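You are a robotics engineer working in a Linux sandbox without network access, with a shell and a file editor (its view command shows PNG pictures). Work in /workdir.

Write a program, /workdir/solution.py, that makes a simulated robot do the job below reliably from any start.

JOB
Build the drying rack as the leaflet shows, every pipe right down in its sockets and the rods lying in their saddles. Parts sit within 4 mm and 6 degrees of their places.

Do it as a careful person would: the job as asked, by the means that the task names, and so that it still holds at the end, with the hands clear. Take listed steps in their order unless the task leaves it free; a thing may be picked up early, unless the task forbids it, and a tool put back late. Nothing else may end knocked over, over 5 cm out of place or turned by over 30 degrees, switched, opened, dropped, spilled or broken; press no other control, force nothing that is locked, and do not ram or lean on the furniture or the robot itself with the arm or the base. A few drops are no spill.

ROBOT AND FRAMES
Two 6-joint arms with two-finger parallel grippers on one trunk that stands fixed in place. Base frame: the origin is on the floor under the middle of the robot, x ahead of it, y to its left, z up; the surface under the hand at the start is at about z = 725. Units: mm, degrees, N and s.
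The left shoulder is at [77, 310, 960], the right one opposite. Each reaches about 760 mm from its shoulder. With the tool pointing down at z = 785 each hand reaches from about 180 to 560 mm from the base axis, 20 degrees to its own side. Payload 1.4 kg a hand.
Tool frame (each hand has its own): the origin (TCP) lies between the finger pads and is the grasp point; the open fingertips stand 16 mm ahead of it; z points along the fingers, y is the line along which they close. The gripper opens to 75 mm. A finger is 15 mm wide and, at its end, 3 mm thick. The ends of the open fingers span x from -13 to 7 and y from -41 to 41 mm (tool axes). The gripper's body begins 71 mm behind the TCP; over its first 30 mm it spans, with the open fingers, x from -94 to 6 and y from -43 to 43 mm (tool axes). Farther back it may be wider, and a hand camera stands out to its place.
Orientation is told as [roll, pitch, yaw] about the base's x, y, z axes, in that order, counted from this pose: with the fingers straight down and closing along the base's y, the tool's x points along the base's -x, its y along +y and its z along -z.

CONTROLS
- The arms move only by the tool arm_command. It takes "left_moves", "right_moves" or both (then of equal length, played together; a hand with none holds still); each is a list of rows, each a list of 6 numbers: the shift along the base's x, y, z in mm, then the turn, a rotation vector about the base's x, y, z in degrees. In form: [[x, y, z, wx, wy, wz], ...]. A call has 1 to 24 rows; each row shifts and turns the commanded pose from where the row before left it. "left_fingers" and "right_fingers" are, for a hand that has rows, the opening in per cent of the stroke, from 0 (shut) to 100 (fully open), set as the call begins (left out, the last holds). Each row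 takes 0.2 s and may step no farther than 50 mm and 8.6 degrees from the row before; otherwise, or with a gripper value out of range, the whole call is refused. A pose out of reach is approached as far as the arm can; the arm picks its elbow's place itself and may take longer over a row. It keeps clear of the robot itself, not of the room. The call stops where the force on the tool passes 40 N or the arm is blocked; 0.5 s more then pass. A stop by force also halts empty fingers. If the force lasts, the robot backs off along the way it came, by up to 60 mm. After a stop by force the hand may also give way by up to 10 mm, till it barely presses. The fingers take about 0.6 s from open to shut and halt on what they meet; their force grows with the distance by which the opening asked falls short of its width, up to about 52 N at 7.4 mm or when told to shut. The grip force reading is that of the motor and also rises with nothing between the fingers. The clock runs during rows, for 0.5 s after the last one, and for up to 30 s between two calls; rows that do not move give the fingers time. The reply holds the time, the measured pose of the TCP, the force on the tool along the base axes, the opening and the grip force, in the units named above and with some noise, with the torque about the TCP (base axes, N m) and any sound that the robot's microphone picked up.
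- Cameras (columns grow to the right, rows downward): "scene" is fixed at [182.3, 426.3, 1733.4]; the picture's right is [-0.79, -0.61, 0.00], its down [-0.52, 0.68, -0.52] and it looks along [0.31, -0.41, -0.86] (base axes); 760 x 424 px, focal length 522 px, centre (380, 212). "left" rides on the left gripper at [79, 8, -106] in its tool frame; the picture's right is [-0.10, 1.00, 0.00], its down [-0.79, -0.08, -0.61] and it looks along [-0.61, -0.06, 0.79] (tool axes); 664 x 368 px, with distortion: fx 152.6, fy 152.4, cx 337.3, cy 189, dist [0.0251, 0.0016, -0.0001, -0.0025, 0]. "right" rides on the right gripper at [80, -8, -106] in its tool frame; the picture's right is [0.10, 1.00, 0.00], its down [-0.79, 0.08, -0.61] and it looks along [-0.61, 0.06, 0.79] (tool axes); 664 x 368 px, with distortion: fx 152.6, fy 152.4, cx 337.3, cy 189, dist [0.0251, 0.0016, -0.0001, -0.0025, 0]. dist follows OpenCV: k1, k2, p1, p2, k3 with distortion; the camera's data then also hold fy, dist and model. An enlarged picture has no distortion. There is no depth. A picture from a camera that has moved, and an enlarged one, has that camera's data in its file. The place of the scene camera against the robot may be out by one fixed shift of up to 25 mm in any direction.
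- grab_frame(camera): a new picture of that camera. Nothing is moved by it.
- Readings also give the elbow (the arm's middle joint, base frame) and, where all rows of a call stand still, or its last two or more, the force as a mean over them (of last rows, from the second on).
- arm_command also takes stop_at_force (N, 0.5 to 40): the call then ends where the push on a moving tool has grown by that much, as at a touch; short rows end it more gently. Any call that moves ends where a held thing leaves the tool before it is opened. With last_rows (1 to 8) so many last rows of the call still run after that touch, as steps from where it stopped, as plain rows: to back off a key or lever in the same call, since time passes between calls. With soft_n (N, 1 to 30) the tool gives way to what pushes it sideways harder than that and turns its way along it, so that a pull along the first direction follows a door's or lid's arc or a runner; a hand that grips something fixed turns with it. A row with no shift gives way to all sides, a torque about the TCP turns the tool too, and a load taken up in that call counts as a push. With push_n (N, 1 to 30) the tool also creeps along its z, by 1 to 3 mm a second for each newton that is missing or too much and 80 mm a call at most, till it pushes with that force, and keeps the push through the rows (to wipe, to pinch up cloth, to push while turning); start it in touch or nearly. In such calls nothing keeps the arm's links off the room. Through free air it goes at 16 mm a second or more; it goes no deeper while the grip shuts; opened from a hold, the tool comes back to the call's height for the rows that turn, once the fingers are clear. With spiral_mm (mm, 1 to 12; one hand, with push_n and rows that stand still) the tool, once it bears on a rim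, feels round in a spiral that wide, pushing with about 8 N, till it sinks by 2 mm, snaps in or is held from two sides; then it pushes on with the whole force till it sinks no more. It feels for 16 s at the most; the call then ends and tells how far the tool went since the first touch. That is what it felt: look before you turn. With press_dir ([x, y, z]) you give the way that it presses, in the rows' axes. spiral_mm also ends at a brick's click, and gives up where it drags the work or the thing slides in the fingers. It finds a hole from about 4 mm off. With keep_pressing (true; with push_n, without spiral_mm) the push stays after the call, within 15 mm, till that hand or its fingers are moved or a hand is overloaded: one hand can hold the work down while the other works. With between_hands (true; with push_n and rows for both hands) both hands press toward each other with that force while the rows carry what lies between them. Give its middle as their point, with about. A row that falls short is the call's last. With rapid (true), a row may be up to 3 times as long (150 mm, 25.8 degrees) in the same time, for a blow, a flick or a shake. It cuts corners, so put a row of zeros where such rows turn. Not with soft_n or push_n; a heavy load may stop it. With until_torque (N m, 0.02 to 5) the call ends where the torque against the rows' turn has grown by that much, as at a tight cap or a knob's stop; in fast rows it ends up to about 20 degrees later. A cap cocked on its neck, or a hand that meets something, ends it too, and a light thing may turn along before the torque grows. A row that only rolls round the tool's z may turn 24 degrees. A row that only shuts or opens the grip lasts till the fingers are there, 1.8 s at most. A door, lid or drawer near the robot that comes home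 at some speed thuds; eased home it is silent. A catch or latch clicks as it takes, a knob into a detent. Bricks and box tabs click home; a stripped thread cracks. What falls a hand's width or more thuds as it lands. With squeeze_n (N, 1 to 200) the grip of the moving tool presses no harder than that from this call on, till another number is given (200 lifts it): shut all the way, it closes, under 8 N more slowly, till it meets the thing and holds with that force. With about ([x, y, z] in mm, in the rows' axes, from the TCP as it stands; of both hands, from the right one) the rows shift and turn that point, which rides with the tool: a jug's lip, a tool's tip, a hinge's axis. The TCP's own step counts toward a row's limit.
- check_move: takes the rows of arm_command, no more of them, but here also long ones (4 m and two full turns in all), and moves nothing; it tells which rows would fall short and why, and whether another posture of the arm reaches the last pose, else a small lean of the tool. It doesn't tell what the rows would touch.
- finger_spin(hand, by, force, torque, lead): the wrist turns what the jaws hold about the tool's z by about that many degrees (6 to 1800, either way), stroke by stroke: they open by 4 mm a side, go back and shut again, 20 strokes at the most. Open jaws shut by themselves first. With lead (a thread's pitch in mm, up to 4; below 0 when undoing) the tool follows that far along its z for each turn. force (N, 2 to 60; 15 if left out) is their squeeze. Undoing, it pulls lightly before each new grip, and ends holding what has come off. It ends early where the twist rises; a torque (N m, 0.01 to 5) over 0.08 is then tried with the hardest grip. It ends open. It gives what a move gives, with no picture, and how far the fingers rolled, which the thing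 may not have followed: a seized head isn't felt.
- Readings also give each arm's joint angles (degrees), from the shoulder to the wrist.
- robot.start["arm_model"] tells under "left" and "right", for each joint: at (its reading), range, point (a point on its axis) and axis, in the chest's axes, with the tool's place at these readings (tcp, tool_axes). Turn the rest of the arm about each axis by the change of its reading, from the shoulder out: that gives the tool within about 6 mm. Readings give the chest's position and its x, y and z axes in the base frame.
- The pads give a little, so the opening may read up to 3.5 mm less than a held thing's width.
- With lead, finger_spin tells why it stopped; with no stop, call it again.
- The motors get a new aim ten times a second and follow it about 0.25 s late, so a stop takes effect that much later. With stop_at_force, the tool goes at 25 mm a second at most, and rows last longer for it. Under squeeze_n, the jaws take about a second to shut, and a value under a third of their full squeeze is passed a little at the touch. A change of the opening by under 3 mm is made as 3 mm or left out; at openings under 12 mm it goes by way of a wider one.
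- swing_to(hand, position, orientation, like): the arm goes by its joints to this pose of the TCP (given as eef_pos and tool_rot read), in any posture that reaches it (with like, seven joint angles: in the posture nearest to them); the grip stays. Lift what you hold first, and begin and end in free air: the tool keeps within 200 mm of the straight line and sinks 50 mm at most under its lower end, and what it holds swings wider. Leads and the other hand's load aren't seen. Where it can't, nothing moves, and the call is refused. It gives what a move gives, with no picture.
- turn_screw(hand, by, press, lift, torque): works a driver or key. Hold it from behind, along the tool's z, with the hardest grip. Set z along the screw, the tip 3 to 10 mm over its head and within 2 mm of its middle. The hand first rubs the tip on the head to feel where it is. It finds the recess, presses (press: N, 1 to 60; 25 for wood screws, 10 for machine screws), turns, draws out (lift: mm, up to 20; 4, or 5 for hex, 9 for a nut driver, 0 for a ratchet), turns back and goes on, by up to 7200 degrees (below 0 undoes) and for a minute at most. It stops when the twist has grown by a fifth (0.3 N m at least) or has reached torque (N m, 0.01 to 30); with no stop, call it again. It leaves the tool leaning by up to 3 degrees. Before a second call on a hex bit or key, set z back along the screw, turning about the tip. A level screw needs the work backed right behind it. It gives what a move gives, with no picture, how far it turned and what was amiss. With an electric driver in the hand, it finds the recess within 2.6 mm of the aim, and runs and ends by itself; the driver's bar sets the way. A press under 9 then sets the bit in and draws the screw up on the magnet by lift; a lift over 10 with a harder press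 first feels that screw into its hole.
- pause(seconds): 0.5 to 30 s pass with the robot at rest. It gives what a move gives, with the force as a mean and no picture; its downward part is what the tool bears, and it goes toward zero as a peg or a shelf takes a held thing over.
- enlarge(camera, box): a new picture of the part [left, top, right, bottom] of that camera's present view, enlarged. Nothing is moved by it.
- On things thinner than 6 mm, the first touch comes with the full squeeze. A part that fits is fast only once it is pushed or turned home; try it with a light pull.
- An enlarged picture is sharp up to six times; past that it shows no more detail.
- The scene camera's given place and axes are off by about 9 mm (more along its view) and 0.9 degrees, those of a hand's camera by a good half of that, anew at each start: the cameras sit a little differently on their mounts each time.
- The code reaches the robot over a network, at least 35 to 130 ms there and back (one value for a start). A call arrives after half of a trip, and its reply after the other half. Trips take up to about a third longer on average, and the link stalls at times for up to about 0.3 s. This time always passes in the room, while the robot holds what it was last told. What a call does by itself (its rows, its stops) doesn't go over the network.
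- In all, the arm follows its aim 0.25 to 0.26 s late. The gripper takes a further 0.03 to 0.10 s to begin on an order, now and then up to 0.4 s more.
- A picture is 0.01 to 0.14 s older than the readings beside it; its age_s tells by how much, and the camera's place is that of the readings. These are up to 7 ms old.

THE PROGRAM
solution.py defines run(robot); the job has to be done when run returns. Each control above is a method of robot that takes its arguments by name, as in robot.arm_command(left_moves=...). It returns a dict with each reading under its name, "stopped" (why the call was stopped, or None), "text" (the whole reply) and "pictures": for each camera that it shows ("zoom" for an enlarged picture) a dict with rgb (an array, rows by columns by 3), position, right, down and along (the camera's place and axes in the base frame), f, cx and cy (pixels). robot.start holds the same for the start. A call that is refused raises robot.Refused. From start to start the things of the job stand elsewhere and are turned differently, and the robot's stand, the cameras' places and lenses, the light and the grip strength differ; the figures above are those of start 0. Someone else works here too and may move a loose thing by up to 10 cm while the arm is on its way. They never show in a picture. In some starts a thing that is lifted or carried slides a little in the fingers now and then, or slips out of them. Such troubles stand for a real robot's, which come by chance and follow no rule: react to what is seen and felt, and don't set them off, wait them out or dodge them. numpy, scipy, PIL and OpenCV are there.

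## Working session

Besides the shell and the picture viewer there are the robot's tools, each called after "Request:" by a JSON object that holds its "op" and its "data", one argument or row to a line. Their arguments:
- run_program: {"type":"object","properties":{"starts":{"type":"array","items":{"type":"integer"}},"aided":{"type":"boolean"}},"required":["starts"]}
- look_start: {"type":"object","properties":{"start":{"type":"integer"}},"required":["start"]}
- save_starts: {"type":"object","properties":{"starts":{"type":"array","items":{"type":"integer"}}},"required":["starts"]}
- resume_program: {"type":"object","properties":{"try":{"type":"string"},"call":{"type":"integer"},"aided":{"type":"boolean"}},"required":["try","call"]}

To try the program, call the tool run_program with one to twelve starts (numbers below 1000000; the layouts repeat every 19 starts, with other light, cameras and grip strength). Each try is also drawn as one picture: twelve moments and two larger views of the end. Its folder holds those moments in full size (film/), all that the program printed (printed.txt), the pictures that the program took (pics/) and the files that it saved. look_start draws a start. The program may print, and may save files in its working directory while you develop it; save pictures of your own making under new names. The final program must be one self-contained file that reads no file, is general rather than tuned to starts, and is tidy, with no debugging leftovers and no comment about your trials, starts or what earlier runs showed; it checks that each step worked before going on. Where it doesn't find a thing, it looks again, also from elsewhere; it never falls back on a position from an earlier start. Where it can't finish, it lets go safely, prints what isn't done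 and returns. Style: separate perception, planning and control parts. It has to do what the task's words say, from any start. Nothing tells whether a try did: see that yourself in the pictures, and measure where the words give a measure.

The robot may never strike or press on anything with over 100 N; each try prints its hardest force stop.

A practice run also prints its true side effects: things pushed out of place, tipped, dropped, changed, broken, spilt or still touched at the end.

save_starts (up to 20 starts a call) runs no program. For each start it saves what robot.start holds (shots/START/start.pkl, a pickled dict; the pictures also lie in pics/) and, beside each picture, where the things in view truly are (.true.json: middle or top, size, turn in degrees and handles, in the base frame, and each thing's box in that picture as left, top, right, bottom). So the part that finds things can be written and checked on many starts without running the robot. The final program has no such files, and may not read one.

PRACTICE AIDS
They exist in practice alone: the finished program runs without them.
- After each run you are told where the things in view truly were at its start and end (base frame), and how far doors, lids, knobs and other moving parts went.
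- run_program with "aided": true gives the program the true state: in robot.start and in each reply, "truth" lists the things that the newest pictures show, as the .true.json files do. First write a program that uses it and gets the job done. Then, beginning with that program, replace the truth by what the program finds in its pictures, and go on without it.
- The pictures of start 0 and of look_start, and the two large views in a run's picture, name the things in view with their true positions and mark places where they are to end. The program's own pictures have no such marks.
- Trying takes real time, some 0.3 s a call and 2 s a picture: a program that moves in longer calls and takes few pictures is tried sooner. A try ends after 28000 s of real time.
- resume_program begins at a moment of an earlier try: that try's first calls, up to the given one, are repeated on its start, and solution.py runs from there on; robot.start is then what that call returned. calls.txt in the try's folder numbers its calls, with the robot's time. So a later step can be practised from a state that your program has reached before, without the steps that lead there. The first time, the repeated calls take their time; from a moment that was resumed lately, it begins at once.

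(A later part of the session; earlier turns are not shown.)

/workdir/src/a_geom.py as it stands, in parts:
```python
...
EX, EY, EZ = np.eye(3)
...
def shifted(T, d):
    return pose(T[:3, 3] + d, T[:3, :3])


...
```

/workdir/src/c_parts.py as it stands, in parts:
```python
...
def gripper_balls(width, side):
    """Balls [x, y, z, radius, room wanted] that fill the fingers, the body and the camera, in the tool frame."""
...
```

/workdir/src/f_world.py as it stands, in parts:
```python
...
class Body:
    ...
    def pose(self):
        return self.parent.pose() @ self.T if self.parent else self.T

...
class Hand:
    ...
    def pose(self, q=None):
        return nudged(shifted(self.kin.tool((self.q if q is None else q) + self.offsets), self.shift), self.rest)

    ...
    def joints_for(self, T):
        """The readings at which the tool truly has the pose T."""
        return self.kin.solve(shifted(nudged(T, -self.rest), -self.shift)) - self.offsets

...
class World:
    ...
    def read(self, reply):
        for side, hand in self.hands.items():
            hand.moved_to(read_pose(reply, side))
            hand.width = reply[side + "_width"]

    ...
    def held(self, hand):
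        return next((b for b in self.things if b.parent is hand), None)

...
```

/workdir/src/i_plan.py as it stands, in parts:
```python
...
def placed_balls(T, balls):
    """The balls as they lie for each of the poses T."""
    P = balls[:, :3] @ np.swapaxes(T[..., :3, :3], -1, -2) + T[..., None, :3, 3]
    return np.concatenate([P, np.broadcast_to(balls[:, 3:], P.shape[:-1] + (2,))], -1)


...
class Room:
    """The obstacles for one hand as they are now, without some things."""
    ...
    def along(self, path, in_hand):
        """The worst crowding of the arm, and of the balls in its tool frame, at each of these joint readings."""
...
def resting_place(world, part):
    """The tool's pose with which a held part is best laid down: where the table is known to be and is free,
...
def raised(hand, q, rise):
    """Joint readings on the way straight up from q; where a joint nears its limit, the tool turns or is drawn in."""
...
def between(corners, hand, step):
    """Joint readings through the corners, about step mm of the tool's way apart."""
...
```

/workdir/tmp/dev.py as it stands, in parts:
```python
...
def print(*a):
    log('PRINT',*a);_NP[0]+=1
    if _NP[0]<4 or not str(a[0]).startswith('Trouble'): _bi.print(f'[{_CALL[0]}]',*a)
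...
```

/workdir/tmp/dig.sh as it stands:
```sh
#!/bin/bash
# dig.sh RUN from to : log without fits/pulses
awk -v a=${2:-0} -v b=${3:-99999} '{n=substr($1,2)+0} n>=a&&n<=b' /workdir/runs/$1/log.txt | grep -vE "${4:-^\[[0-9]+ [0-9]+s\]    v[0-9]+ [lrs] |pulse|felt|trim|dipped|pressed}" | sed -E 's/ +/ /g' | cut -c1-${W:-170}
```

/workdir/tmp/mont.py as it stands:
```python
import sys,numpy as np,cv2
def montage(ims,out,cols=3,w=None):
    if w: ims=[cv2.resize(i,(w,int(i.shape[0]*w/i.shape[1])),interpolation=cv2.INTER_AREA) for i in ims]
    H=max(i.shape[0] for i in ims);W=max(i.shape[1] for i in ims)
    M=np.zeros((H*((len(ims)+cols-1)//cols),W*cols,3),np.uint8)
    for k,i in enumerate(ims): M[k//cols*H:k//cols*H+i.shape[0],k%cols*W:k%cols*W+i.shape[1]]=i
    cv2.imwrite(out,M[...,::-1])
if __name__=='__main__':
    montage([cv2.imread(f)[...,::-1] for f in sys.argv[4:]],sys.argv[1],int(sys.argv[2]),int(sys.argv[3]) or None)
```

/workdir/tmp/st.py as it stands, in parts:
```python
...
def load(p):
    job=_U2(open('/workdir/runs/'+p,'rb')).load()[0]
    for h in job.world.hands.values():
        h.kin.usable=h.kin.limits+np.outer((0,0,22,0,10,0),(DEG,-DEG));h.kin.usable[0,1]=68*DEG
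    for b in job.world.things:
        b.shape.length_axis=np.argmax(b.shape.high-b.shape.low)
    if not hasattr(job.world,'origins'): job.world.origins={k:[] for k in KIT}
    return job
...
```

View /workdir/tmp/m.png

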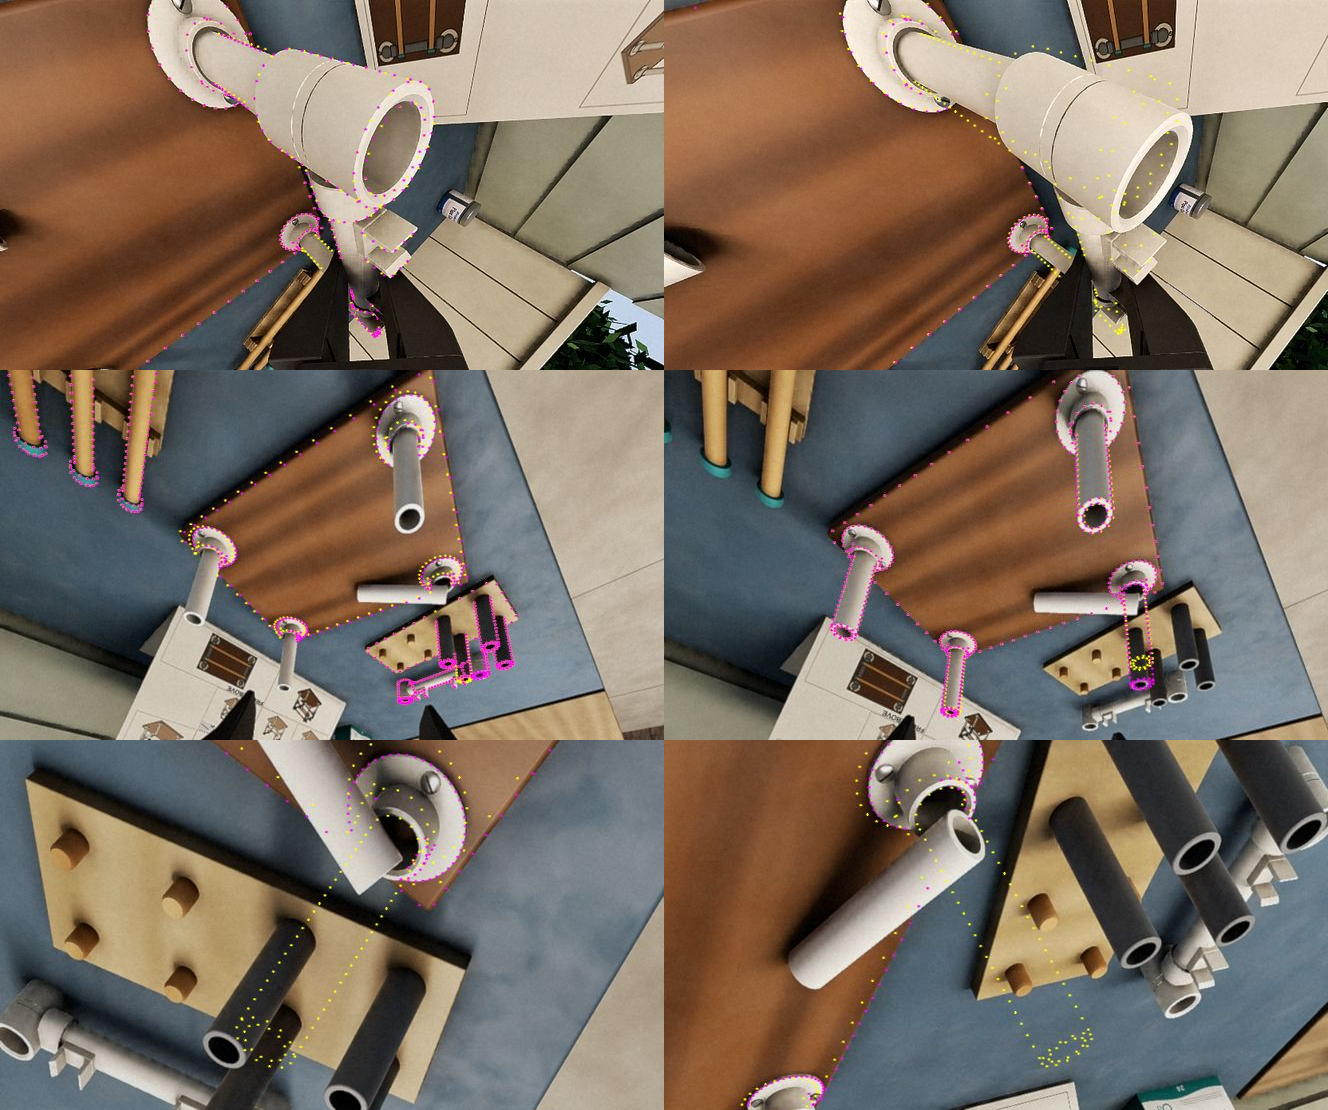

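```bash
cd /workdir/runs/023_start226 && python3 ../../tmp/mont.py ../../tmp/m.png 2 0 v057.jpg v058.jpg v059.jpg v060.jpg; cd ..; grep -c "seated$" 02[13]_*/log.txt; grep -h "PICK.*seated$" 02[13]_*/log.txt | cut -c1-120; sed -n 244,272p 023_start226/log.txt | grep -v pulse| sed -E 's/ +/ /g' | cut -c1-170
```

```text
021_start190/log.txt:0
021_start191/log.txt:0
021_start194/log.txt:0
021_start196/log.txt:1
021_start197/log.txt:0
021_start198/log.txt:0
021_start199/log.txt:0
021_start201/log.txt:3
021_start203/log.txt:1
021_start204/log.txt:0
021_start206/log.txt:1
021_start207/log.txt:0
023_start194/log.txt:1
023_start198/log.txt:2
023_start209/log.txt:0
023_start211/log.txt:0
023_start212/log.txt:0
023_start214/log.txt:0
023_start219/log.txt:0
023_start221/log.txt:1
023_start224/log.txt:1
023_start225/log.txt:1
023_start226/log.txt:1
023_start227/log.txt:0
[218 438s] PICK left tee rail#20 [450.6 204.9 862.4] lean 40 grip [-18.   0.   1.] seated
[261 492s] PICK right tee rail#20 [407.8 -52.6 863.1] lean 41 grip [-3.  0.  1.] seated
[603 1062s] PICK right elbow rail#21 [408.5 -52.7 951.3] lean 44 grip [-3.  0.  1.] seated
[634 1108s] PICK right elbow rail#21 [409.1 -52.5 951.9] lean 44 grip [-3.  0.  1.] seated
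[508 830s] PICK left elbow rail#20 [330.3 119.4 951.7] lean 22 grip [-3. -0.  1.] seated
[606 1001s] PICK left elbow rail#21 [567.1 -54.3 951.9] lean 51 grip [-3. -0.  1.] seated
[506 842s] PICK left elbow rail#23 [486.4 -27.7 952.4] lean 32 grip [-3. -0.  1.] seated
[301 563s] PICK left tee rail#18 [456.6 -15.1 862.5] lean 20 grip [-3.  0.  1.] seated
[817 1384s] PICK left elbow rail#24 [456.  -16.2 952.1] lean 23 grip [-3. -0.  1.] seated
[216 437s] PICK right tee rail#22 [546.6  16.1 862.2] lean 32 grip [-3.  0.  1.] seated
[487 785s] PICK left elbow rail#24 [470.8  87.8 951.1] lean 14 grip [-3. -0.  1.] seated
[755 1310s] PICK left elbow rail#22 [564.5 -54.1 951.8] lean 51 grip [-3. -0.  1.] seated
[194 340s] PICK left tee rail#21 [443.2 116.3 862.3] lean 44 grip [-3.  0.  1.] seated
[173 310s] INSERT left tee rail [120. 0. 137.] [443.1 116.3 862. ]
[177 320s] felt [0.39 1.43 1.16 0.64 0.64 0.66]
[178 320s] v52 l f219 base s0.88 w0.87 n64 sh0.24 z2.2 d[-2. -3.3 -1.1 -0.3 0.3 -0.3]
[178 320s] v52 l f219 long pipe#11 s0.98 w0.98 n11 sh0.11 z0.2 d[ 0. -0.2 -0.1 -0.1 -0. 0. ]
[178 320s] v52 l f219 tee rail#21 s0.62 w0.61 n217 sh0.74 z0.4 d[-0. 0.1 0.1 -0.1 -0.1 0. ]
[179 320s] v53 s f1733 base s0.81 w0.79 n237 sh0.45 z0.7 d[-0.4 0.7 1.1 0.1 0. -0. ]
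[179 320s] v53 s f1733 long pipe#11 s0.81 w0.81 n53 sh0.40 z0.4 d[-0.3 0.1 0.3 0.1 -0.1 0. ]
[179 320s] v53 s f1733 long pipe#9 s0.92 w0.92 n40 sh0.32 z0.7 d[-0.2 0. 0.2 0.1 -0.3 0. ]
[179 320s] v53 s f1733 tee rail#21 s0.73 w0.68 n140 sh0.39 z1.0 d[ 0.5 -0.3 -1.2 -0.3 0.1 -0. ]
[181 323s] v54 l f219 base s0.89 w0.88 n59 sh0.22 z2.0 d[ 0.5 -1.8 0.9 -0.3 -0.1 -0.1]
[181 323s] v54 l f219 long pipe#11 s0.76 w0.76 n25 sh0.25 z0.7 d[ 0.1 -0.6 -0.3 -0.1 0. 0. ]
[181 323s] v54 l f219 tee rail#21 s0.63 w0.62 n216 sh0.74 z0.4 d[-0. 0.1 0. 0. -0. 0. ]
[185 329s] trim 1.4 -> 1.0 in 4
[185 329s] LOWER lean 21 [ 1.7 -1.4 6.4 1.3 -1.3 6.8] [-1.8 -0.1 0.8]
[186 330s] dipped [442.2 118.9 875.8] [-0.3, 0.2, 0.6]
[189 334s] pressed 6 0 [443. 117.9 861.8] [-0.6, 1.8, 8.2]
[191 335s] v55 l f212 base s0.87 w0.85 n63 sh0.24 z0.9 d[-0.1 0.4 -0.6 0. 0.1 0.1]
[191 335s] v55 l f212 long pipe#11 s0.97 w0.97 n14 sh0.12 z1.0 d[ 0.4 -0.2 -0.1 0. -0. -0. ]
[191 335s] v55 l f212 tee rail#21 s0.58 w0.55 n206 sh0.74 z1.6 d[-0.1 0. 0.2 0.1 -0.1 0.1]
[191 335s] v55 l f212 tee rail#21? s0.59 w0.54 n206 sh0.74 z0.7 d[-0. 0. 0.1 0.3 -0.2 0.1]
[191 335s] -> True [ 0.6 -1. -20.2 0.3 -1. -20.3] [0.6, 0.1, 0.4]
[194 340s] v56 l f257 base s0.90 w0.87 n62 sh0.23 z0.3 d[ 0.1 0.1 0.2 -0.1 0. 0. ]
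[194 340s] v56 l f257 tee rail#21 s0.73 w0.69 n311 sh0.98 z0.9 d[ 0.7 0.1 -0.8 0.3 -0.1 -0.2]
[194 340s] SEATED left [True] [-0.1 -0.2 0.3 0.3 -0. ]
[194 340s] PICK left tee rail#21 [443.2 116.3 862.3] lean 44 grip [-3. 0. 1.] seated
```

View /workdir/tmp/m.png

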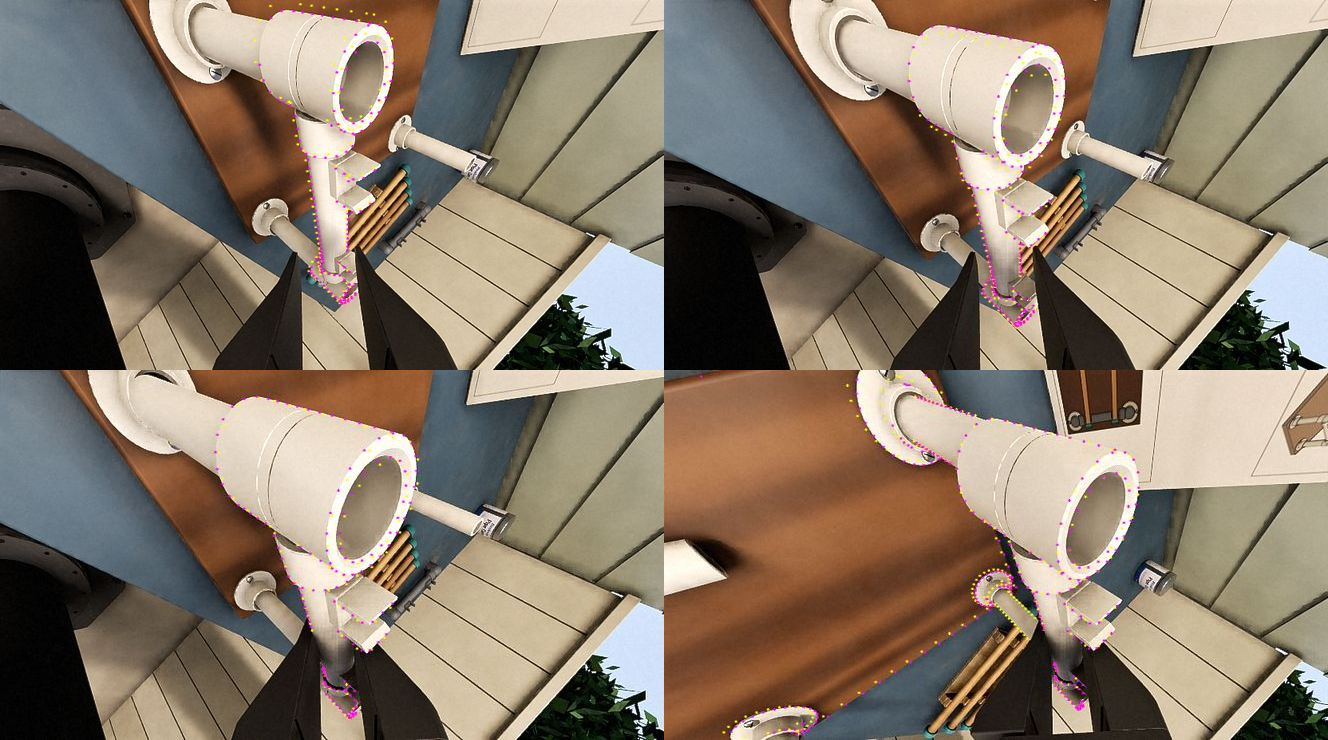

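```bash
cd /workdir && cat src/d_kin.py | sed -n 1,83p; cat tmp/st.py tmp/t8.py; python3 -c "
import numpy as np
np.set_printoptions(precision=2,suppress=True,linewidth=200)
m=np.load('runs/023_start226/mot.npy')
for r in m[(m[:,0]>=208)&(m[:,0]<=236)]: print(int(r[0]),np.degrees(r[2:8]),np.degrees(r[8:14]))
"
```

```text
# ======================================================================================
# Kinematics of one arm, from the model that the robot gives.
# ======================================================================================

TOOL_DOWN = np.diag([-1.0, 1.0, -1.0])


def read_pose(reply, side):
    roll, pitch, yaw = np.array(reply[side + "_tool_rot"]) * DEG
    return pose(reply[side + "_eef_pos"], rot(EZ * yaw) @ rot(EY * pitch) @ rot(EX * roll) @ TOOL_DOWN)


def spun(v, axis, angle):
    """Vectors v turned about unit axes by an array of angles."""
    c, s = np.cos(angle)[..., None], np.sin(angle)[..., None]
    return v * c + cross(axis + 0 * c, v + 0 * c) * s + axis * (axis * v).sum(-1, keepdims=True) * (1 - c)


def angle_about(a, b, axis):
    """The turn about axis that takes a toward b."""
    a, b = a - axis * (a * axis).sum(-1, keepdims=True), b - axis * (b * axis).sum(-1, keepdims=True)
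    a, b = np.broadcast_arrays(a, b)
    return np.arctan2((cross(a, b) * axis).sum(-1), (a * b).sum(-1))


class Kinematics:
    """A base joint, three parallel joints, and two wrist joints whose axes cross."""

    def __init__(self, start, side):
        model = start["arm_model"][side]
        chest = pose(start["chest position"], np.array(start["chest axes"]).T)
        self.used = np.flatnonzero(np.linalg.norm(model["axis"], axis=1) > 0.5)
        self.q0, self.limits = np.array(model["at"])[self.used] * DEG, np.array(model["range"])[self.used] * DEG
        self.usable = self.limits + np.outer((0, 0, 22, 0, 10, 0), (DEG, -DEG))   # not stretched out, not folded up
        self.usable[0, 1] = 68 * DEG                                               # nor across the chest
        self.points = apply(chest, np.array(model["point"])[self.used])
        self.axes = unit(np.array(model["axis"])[self.used] @ chest[:3, :3].T)
        self.home = chest @ pose(model["tcp"], orthonormal(np.array(model["tool_axes"]).T))
        self.wrist = self.points[5] + self.axes[5] * ((self.points[4] - self.points[5]) @ self.axes[5])

    def chain(self, q):
        """The tool's pose, and each joint's axis and point."""
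        T, axes, points = np.eye(4), np.zeros((6, 3)), np.zeros((6, 3))
        for i in range(6):
            axes[i], points[i] = T[:3, :3] @ self.axes[i], apply(T, self.points[i])
            R = rot(self.axes[i] * (q[i] - self.q0[i]))
            T = T @ pose(self.points[i] - R @ self.points[i], R)
        return T @ self.home, axes, points

    def tool(self, q):
        return self.chain(q)[0]

    def jacobian(self, q):
        T, axes, points = self.chain(q)
        return np.vstack([cross(axes, T[:3, 3] - points).T, axes.T])

    def solve_many(self, T):
        """Elbow-up joint angles for an array of tool poses, and by how many mm the arm could still stretch."""
        a, p, n = self.axes, self.points, self.axes[1]
        D = T @ inv(self.home)
        R, wrist = D[..., :3, :3], D[..., :3, :3] @ self.wrist + D[..., :3, 3]
        d1 = angle_about(self.wrist - p[0], wrist - p[0], a[0])
        wrist, last, fifth = spun(wrist - p[0], a[0], -d1) + p[0], spun(R @ a[5], a[0], -d1), spun(R @ a[4], a[0], -d1)
        axis5 = unit(cross(n + 0 * last, last)) * np.sign(cross(n, a[5]) @ a[4])
        pitch = angle_about(a[4], axis5, n)
        d5, d6 = angle_about(a[5], spun(last, n, -pitch), a[4]), angle_about(axis5, fifth, last)
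        reach = wrist - spun(self.wrist - p[3], n, pitch) - p[1]
        upper, fore = p[2] - p[1], p[3] - p[2]
        lu, lf, far = np.linalg.norm(upper), np.linalg.norm(fore), np.linalg.norm(reach, axis=-1)
        bend0 = angle_about(upper, fore, n)
        d3 = np.sign(bend0) * np.arccos(np.clip((far ** 2 - lu ** 2 - lf ** 2) / (2 * lu * lf), -1, 1)) - bend0
        d2 = angle_about(upper + spun(fore, n, d3), reach, n)
        q = self.q0 + np.stack([d1, d2, d3 * (a[2] @ n), (pitch - d2 - d3) * (a[3] @ n), d5, d6], -1)
        middle = self.limits.mean(1)
        return middle + wrap(q - middle), lu + lf - far

    def solve(self, T):
        q, stretch = self.solve_many(T)
        if stretch > 2:
            q = q + np.linalg.lstsq(self.jacobian(q), difference(T, self.tool(q)), rcond=1e-6)[0]
        return q


import sys,os
os.chdir('/tmp')
import glob
for _f in sorted(glob.glob('/workdir/src/[a-y]_*.py')): exec(compile(open(_f).read(),_f,'exec'))
_src=open('/workdir/tmp/dev.py').read()
import pickle,time
np.set_printoptions(precision=2,suppress=True,linewidth=200)
U6=np.r_[1,1,1,DEG,DEG,DEG]
_W=[None]
exec(_src[_src.index('def _known'):_src.index('_JOB=[None]')])
class _U2(_U):
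    def find_class(self,m,n): return globals()[n] if m in('solution','__main__','program') and n in globals() else super().find_class(m,n)
def load(p):
    job=_U2(open('/workdir/runs/'+p,'rb')).load()[0]
    for h in job.world.hands.values():
        h.kin.usable=h.kin.limits+np.outer((0,0,22,0,10,0),(DEG,-DEG));h.kin.usable[0,1]=68*DEG
    for b in job.world.things:
        b.shape.length_axis=np.argmax(b.shape.high-b.shape.low)
    if not hasattr(job.world,'origins'): job.world.origins={k:[] for k in KIT}
    return job
import json
def picture(run,n,world=None):
    f=sorted(glob.glob(f'/workdir/runs/{run}/pics/*zoom*.png'))[n-1];d=json.load(open(f[:-4]+'.json'));d['rgb']=cv2.imread(f)[...,::-1].copy()
    return d
from lib import *
for n in map(int,sys.argv[1:]):
    st=pickle.load(open(f'/workdir/shots/{n}/start.pkl','rb'));w=World(st);fill_world(w,load_truth(n));w.mark_table()
    for s,h in w.hands.items(): h.q=np.array([50 if s=='left' else -50,10,90,60,90,0])*DEG*(-1,1,1,1,1,1)
    out=f'{n}:';t=time.time();last=None
    while w.present_step():
        st=w.present_step();m=next_move(w,st)
        if st is not last: out+=' |';last=st
        if m is None: out+=' NONE';break
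        out+=f' {"*" if m.part.parent else ""}{m.side[0]}{m.cost:.1f}'
        h=w.hands[m.side];q=h.q;h.q=h.joints_for(m.part.pose()@m.grip);w.take_hold(h,m.part);h.q=q
        f=held_at(w,m.part,w.base.pose()@m.place.T)
        if not f: out+='!'
        if n%5==0 and m.place is st[0]:
            t1=time.time();r=resting_place(w,m.part);out+=f'[{r[:2,3].round() if r is not None else None} {time.time()-t1:.0f}s]'
        w.seat(m.part,m.place,w.base.pose()@m.place.T)
    print(out,'%.0fs'%(time.time()-t),flush=True)
208 [ 21.57  63.45  38.45  38.56  73.85 -83.53] [ 21.91  62.84  38.32  39.67  74.54 -82.82]
209 [ 21.2   61.3   40.08  38.03  73.23 -84.14] [ 21.56  62.91  38.34  40.44  74.05 -83.55]
210 [ 22.62  64.37  36.56  41.31  75.86 -81.5 ] [ 22.18  63.28  37.93  40.95  75.17 -81.99]
212 [ 21.72  61.06  45.72  30.78  73.62 -83.21] [ 21.9   62.23  44.58  31.72  74.11 -82.74]
214 [ 21.89  62.48  44.06  32.28  74.42 -82.84] [ 21.96  62.57  43.95  32.87  74.3  -82.78]
215 [ 21.96  62.44  43.95  32.46  74.65 -82.95] [ 21.89  63.02  41.11  33.47  74.54 -83.04]
216 [ 21.89  63.23  41.97  34.13  74.44 -82.83] [ 21.89  64.96  42.01  35.11  74.11 -82.71]
217 [ 21.89  63.96  42.01  34.31  74.41 -82.94] [ 21.94  65.04  41.96  34.65  74.39 -82.95]
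218 [ 21.94  64.04  41.96  34.32  74.58 -82.95] [ 21.94  64.77  42.8   33.96  74.62 -82.97]
219 [ 21.94  63.77  42.8   33.62  74.57 -82.97] [ 21.9   64.65  43.2   33.49  74.4  -82.9 ]
220 [ 21.9   63.65  43.2   33.27  74.44 -82.9 ] [ 21.83  63.5   45.12  32.44  74.33 -82.95]
222 [ 22.57  59.83  48.12  29.16  76.28 -80.84] [ 22.17  62.31  46.84  30.01  75.7  -81.58]
223 [ 22.17  61.31  46.84  30.34  75.53 -81.38] [ 22.13  61.66  46.78  30.31  75.51 -81.46]
224 [ 22.13  61.13  46.78  30.39  75.37 -81.35] [ 22.18  61.55  47.03  30.07  75.42 -81.41]
225 [ 22.18  61.03  47.03  30.18  75.52 -81.41] [ 22.14  61.73  46.66  30.37  75.52 -81.45]
226 [ 22.14  61.18  46.66  30.5   75.42 -81.36] [ 22.    61.55  46.94  30.28  75.36 -81.49]
227 [ 22.    61.06  46.94  30.28  74.98 -81.31] [ 21.98  61.32  47.    30.15  74.88 -81.39]
228 [ 21.98  61.03  47.    30.15  74.88 -81.22] [ 21.96  61.1   47.22  30.04  74.96 -81.3 ]
229 [ 21.96  60.94  47.22  29.97  74.82 -81.23] [ 21.88  61.16  46.98  29.92  74.87 -81.21]
230 [ 21.88  63.68  46.98  29.92  74.87 -81.21] [ 21.87  61.94  46.75  29.59  74.91 -81.34]
231 [ 21.87  64.68  47.64  32.44  75.21 -81.04] [ 21.87  62.28  46.38  29.64  74.96 -81.9 ]
232 [ 21.87  65.96  47.86  34.34  75.29 -81.26] [ 22.01  63.37  45.99  29.36  74.88 -82.95]
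233 [ 22.59  61.01  50.    26.82  76.32 -80.88] [ 22.41  62.8   46.99  28.01  75.38 -82.43]
234 [ 22.41  66.94  48.77  33.58  75.3  -81.28] [ 22.23  63.19  46.63  28.63  75.19 -82.72]
235 [ 22.23  67.33  48.4   34.16  75.11 -81.56] [ 22.27  63.22  46.89  28.12  74.95 -83.41]
236 [ 22.27  63.22  46.89  28.12  74.95 -83.41] [ 22.26  63.    47.11  27.49  74.83 -83.61]
```

```bash
cd /workdir && for s in 225 198 194 224 221; do echo == $s; grep "PRINT\|INSERT\|PICK\|SETDOWN\|END" runs/023_start$s/log.txt | awk '/PRINT|seated|END|SETDOWN/{print prev; print} {prev=$0}' | sed -E 's/ +/ /g' | cut -c1-120|uniq; done
```

```text
== 225
[151 275s] PICK left long pipe#15 [673.9 269.6 794.5] lean 40 grip [13.4 -0. 20.5] 
[165 302s] PRINT Trouble: the long pipe is not where it should be.
[211 374s] PICK right tee rail#23 [355.8 164.3 747. ] lean 31 grip [-3. -0. 8.] 
[219 399s] PRINT Trouble: the tee rail is not where it should be.
[244 461s] INSERT right tee rail [-120. 0. 137.] [565. -54. 862.]
[272 501s] PRINT Trouble: a pose was out of reach.
[278 514s] SETDOWN
[367 662s] PICK left rod#8 [ 443.2 -122.6 740.9] lean 31 grip [-3. -0. 8.] 
[380 684s] PRINT Trouble: the rod is not where it should be.
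[408 746s] INSERT right rod [ 0. -40. 158.] [602.8 67.5 883. ]
[409 749s] PRINT Trouble: stopped in row 8 (right hand): the held thing left the tool; the commanded pose is now the mea
[723 1266s] INSERT right elbow rail [-120. 0. 226.] [564.2 -52.9 951. ]
[755 1310s] PICK left elbow rail#22 [564.5 -54.1 951.8] lean 51 grip [-3. -0. 1.] seated
[807 1401s] INSERT right elbow rail [-120. 0. 226.] [564.2 -52.9 951. ]
[807 1401s] END cpu 169 MB 306 real 3300
== 198
[233 422s] INSERT left tee rail [120. 0. 137.] [449.2 224.6 862. ]
[234 424s] PRINT Trouble: stopped in row 5 (left hand): the held thing left the tool; the commanded pose is now the meas
[250 459s] PICK left tee rail#17 [653.8 200.2 740.4] lean 18 grip [-3. -0. 12.] 
[266 488s] SETDOWN
[280 523s] PICK left tee rail#17 [266.4 378.4 742.4] lean 23 grip [-3. -0. 8.] 
[294 546s] SETDOWN
[301 563s] PICK left tee rail#18 [456.6 -15.1 862.5] lean 20 grip [-3. 0. 1.] seated
[341 625s] PICK left tee rail#17 [303.6 412.2 742.2] lean 28 grip [-17.1 -0. 6.9] 
[352 644s] SETDOWN
[524 943s] INSERT left short pipe [120. -80. 181.5] [528.2 226.1 906.5]
[686 1173s] PRINT Trouble: a pose was out of reach.
[793 1349s] INSERT right elbow rail [-120. 0. 226.] [454.9 -15.9 951. ]
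[817 1384s] PICK left elbow rail#24 [456. -16.2 952.1] lean 23 grip [-3. -0. 1.] seated
[874 1480s] INSERT right elbow rail [-120. 0. 226.] [454.7 -15.9 951. ]
[887 1502s] END cpu 157 MB 301 real 3300
== 194
[160 292s] PICK left tee rail#19 [575.1 559.8 747. ] lean 32 grip [-3. 0. 8.] 
[164 303s] PRINT Trouble: the tee rail is not where it should be.
[487 815s] INSERT right elbow rail [-120. 0. 226.] [485.1 -26.8 951. ]
[506 842s] PICK left elbow rail#23 [486.4 -27.7 952.4] lean 32 grip [-3. -0. 1.] seated
[597 988s] INSERT right rod [ 0. -40. 247.] [534.5 89.5 972. ]
[598 991s] PRINT Trouble: stopped in row 9 (right hand): the held thing left the tool; the commanded pose is now the mea
[663 1113s] INSERT right rod [ 0. 40. 247.] [454.7 96.2 972. ]
[690 1164s] PRINT The rack is built.
[690 1164s] END cpu 134 MB 313 real 2783
== 224
[455 738s] INSERT right elbow rail [-120. 0. 226.] [471.3 89.2 949.6]
[487 785s] PICK left elbow rail#24 [470.8 87.8 951.1] lean 14 grip [-3. -0. 1.] seated
[607 979s] INSERT right rod [ 0. 40. 247.] [346.2 66.5 971.7]
[748 1194s] END cpu 130 MB 295 real 3323
== 221
[200 411s] INSERT left tee rail [120. 0. 137.] [545.9 16.5 862. ]
[216 437s] PICK right tee rail#22 [546.6 16.1 862.2] lean 32 grip [-3. 0. 1.] seated
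[623 1115s] INSERT right rod [ 0. 40. 247.] [486.2 -95.3 971.7]
[647 1156s] PRINT The rack is built.
[647 1156s] END cpu 148 MB 295 real 2582
```

```bash
cd /workdir && W=170 tmp/dig.sh 023_start226 250 330 '^\[[0-9]+ [0-9]+s\]    v[0-9]+ [lrs] |pulse|felt|trim|dipped|pressed' | head -50; echo ...; W=250 tmp/dig.sh 023_start226 500 537 '^\[[0-9]+ [0-9]+s\]    v[0-9]+ [lrs] |pulse|felt|trim|dipped|pressed' | tail -22; ls runs/023_start226/*.pkl | tr '\n' ' ' | sed 's#runs/023_start226/##g'
```

```text
[250 435s] SEATED right [False] [-0.5 -1.8 21.2 3.6 -1.1]
[250 435s] PRINT Trouble: the long pipe does not sit right.
[250 435s] RECOVER Failed('the long pipe does not sit right') File "solution.py", line 2332, in g r=f(self,*a,**k) File "solution.py", line 2267, in recover self.inspect(
[254 440s] FORGET long pipe#11 [467.9 194. 823.6]
[255 440s] SEATED right [True, True, True] [0.1 0.2 1.1 0.1 0. ] [-0.1 0.6 1.5 0.1 0. ]
[255 440s] SETDOWN
[264 476s] SEARCH long pipe [558.3 80.8 725. ]
[266 480s] CONFIRM? long pipe#11 [ 293.1 -107.7 791.2] [ 0. -0. 1.]
[272 500s] FORGET long pipe#11 [ 293.1 -107.7 791.2]
[272 500s] CONFIRMED False [ 293.1 -107.7 791.2] [ 0. -0. 1.] [ 1. -0. -0.]
[283 535s] CONFIRM? long pipe#11 [ 262.5 -140. 790.9] [-0.1 -0. 1. ]
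[288 552s] FORGET long pipe#11 [ 262.5 -140. 790.9]
[288 552s] CONFIRMED False [ 262.5 -140. 790.9] [-0.1 -0. 1. ] [ 1. -0. 0.1]
[288 552s] CONFIRM? long pipe#11 [ 266. -161.6 792.8] [-0.1 -0. 1. ]
[293 562s] FORGET long pipe#11 [ 266. -161.6 792.8]
[293 562s] CONFIRMED False [ 266. -161.6 792.8] [-0.1 -0. 1. ] [ 1. -0. 0.1]
[322 653s] PRINT Trouble: no long pipe can be found and reached.
[322 653s] RECOVER Failed('no long pipe can be found and reached') File "solution.py", line 2302, in run self.build() ~~~~~~~~~~^^ File "solution.py", line 2282, in build
[328 668s] SEATED left [True, True, None] [-0. 0.2 1.2 0.1 0. ] [-0.1 0.6 1.7 0.1 -0. ]
[328 668s] SEARCH long pipe [557.9 80.6 725. ]
...
[506 1195s] CONFIRM? long pipe#24 [542.6 148.2 748.7] [ 0.8 -0.6 -0. ]
[513 1215s] v173 NEW long pipe#24 s0.80 w0.50 [510.5 166.5 767.2]
[515 1218s] CONFIRMED True [512.5 166.2 768.8] [ 0.8 -0.5 -0.2] [ 0.2 -0.1 1. ]
[515 1218s] PICK left long pipe#24 [512.5 166.2 768.8] lean 12 grip [-3. -0. 8.] 
[523 1237s] EASEUP 35
[528 1244s] picked w 20.1 [-1.3 0. 7. ]
[528 1244s] SETDOWN
[528 1244s] PRINT Trouble: no clear way.
[528 1244s] RECOVER Failed('no clear way') File "solution.py", line 2213, in fit worker.set_down(arm) ~~~~~~~~~~~~~~~^^^^^ File "solution.py", line 2332, in g r=f(self,*a,**k) File "solution.py", line 2155, in set_down self.go(arm, shifted(T, EZ * 30
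[535 1268s] SEATED right [True, True, None] [-0.2 0.2 1.2 0.1 0. ] [ 0.8 -0.1 1.7 0.3 1. ]
[535 1268s] SETDOWN
[536 1283s] PRINT Trouble: no clear way.
[536 1283s] RECOVER Failed('no clear way') File "solution.py", line 2213, in fit worker.set_down(arm) ~~~~~~~~~~~~~~~^^^^^ File "solution.py", line 2332, in g r=f(self,*a,**k) File "solution.py", line 2155, in set_down self.go(arm, shifted(T, EZ * 30
s109.pkl s127.pkl s140.pkl s160.pkl s173.pkl s194.pkl s207.pkl s255.pkl s264.pkl s28.pkl s328.pkl s387.pkl s41.pkl s474.pkl s528.pkl s535.pkl s544.pkl s551.pkl s558.pkl s565.pkl s572.pkl s579.pkl s586.pkl s593.pkl s600.pkl s607.pkl s66.pkl s77.pkl s95.pkl 
```

```bash
cd /workdir/tmp && cat > t12.py <<'E'
exec(open('/workdir/tmp/st.py').read())
j=load('023_start226/s528.pkl');w=j.world
part=w.held(w.hands['left']);h=w.hands['left']
print(h.pose(),np.degrees(h.q))
t=time.time();T=resting_place(w,part);print(T,time.time()-t)
balls=np.vstack([gripper_balls(h.width,'left'),placed_balls(part.T,part.kind.balls)])
room=Room(w,'left');goal=shifted(T,EZ*30)
start, ends = h.pose(), [h.q, h.joints_for(goal)]
wide = balls * (1, 1, 1, 1, 0) + (0, 0, 0, 0, 22)
print('ends',room.along(ends, balls),np.degrees(ends[1]))
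low=max(start[2,3],goal[2,3])
for top in (None, low, low + 30, low + 60, low + 100, low + 150, low + 200):
    up, down = [[q] if top is None else raised(h, q, top - X[2, 3]) for X, q in zip((start, goal), ends)]
    print(top,'up',room.along(between(up,h,15) or up,balls),'down',room.along(between(down,h,15) or down,balls),'across',room.along(up[-1:] + between([up[-1], down[-1]], h, 15), wide))
for b in w.things: print(b.kind and b.kind.name,b.pose()[:3,3],b.parent is not None)
E
python3 t12.py
```

```text
[[ -0.87   0.5    0.05 510.05]
 [  0.48   0.85  -0.21 168.55]
 [ -0.14  -0.16  -0.98 807.9 ]
 [  0.     0.     0.     1.  ]] [ 14.09  58.89  55.96  61.58  80.49 -11.59]
[[ -0.87   0.5    0.05 511.23]
 [  0.48   0.85  -0.21 167.75]
 [ -0.15  -0.16  -0.98 774.99]
 [  0.     0.     0.     1.  ]] 8.365630388259888
ends [1.87 1.58] [ 14.15  59.47  55.51  61.42  80.49 -11.55]
None up [1.87] down [1.58] across [1.4  1.26]
807.8961872687561 up [1.87] down [1.87] across [1.4  1.39]
837.8961872687561 up [2.5  3.05 2.93 2.81] down [2.39 2.93 2.86 2.81] across [1.82 1.82]
867.8961872687561 up [2.58 2.97 2.81 2.65 2.01 1.17] down [2.61 2.92 2.78 2.6  2.06 1.11] across [1.08 1.05]
907.8961872687561 up [2.83 2.9  2.69 2.01 0.93 0.02 0.   0.  ] down [2.59 2.92 2.77 2.62 2.15 1.21 0.35 0.   0.   0.  ] across [0. 0.]
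957.8961872687561 up [2.83 2.9  2.69 2.01 0.93 0.02 0.   0.   0.   0.   0.   0.  ] down [2.64 2.9  2.8  2.58 1.84 0.88 0.1  0.   0.   0.   0.   0.   0.   0.  ] across [0. 0.]
1007.8961872687561 up [2.83 2.9  2.69 2.01 0.93 0.02 0.   0.   0.   0.   0.   0.   0.   0.   0.   0.  ] down [2.64 2.89 2.82 2.55 1.67 0.69 0.   0.   0.   0.   0.   0.   0.   0.   0.   0.   0.   0.  ] across [0. 0.]
None [558.46  79.15 725.  ] False
None [538.81 303.78 725.  ] False
long pipe [420.12  37.41 804.35] True
long pipe [649.65 -32.81 803.74] True
long pipe [695.72 120.62 804.45] True
short pipe [448.81 275.91 780.1 ] False
short pipe [449.07 331.96 780.  ] False
short pipe [508.9  275.72 779.95] False
short pipe [508.99 331.86 780.05] False
tee rail [593.3  416.7  746.98] False
rod [ 528.04 -137.49  750.58] False
tee rail [451.8  121.   850.46] False
rod [ 532.73 -175.    750.41] False
rod [ 543.27 -256.41  750.82] False
rod [ 538.28 -216.9   750.62] False
elbow rail [ 677.65 -371.99  750.2 ] False
long pipe [511.48 166.44 801.2 ] True
```

```bash
cd /workdir && ls shots | tr '\n' ' '; ls shots/3 shots/3/pics; python3 tmp/mont.py tmp/m.png 3 620 $(for n in 0 1 2 3 4 5 6 7 8 9 10 17; do ls shots/$n/pics/*scene*.png | head -1; done)
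```

```text
0 1 10 11 12 13 14 15 16 17 18 2 3 4 5 6 7 8 9 shots/3:
pics
start.pkl

shots/3/pics:
000_left.json
000_left.png
000_left.true.json
000_right.json
000_right.png
000_right.true.json
000_scene.json
000_scene.png
000_scene.true.json
```

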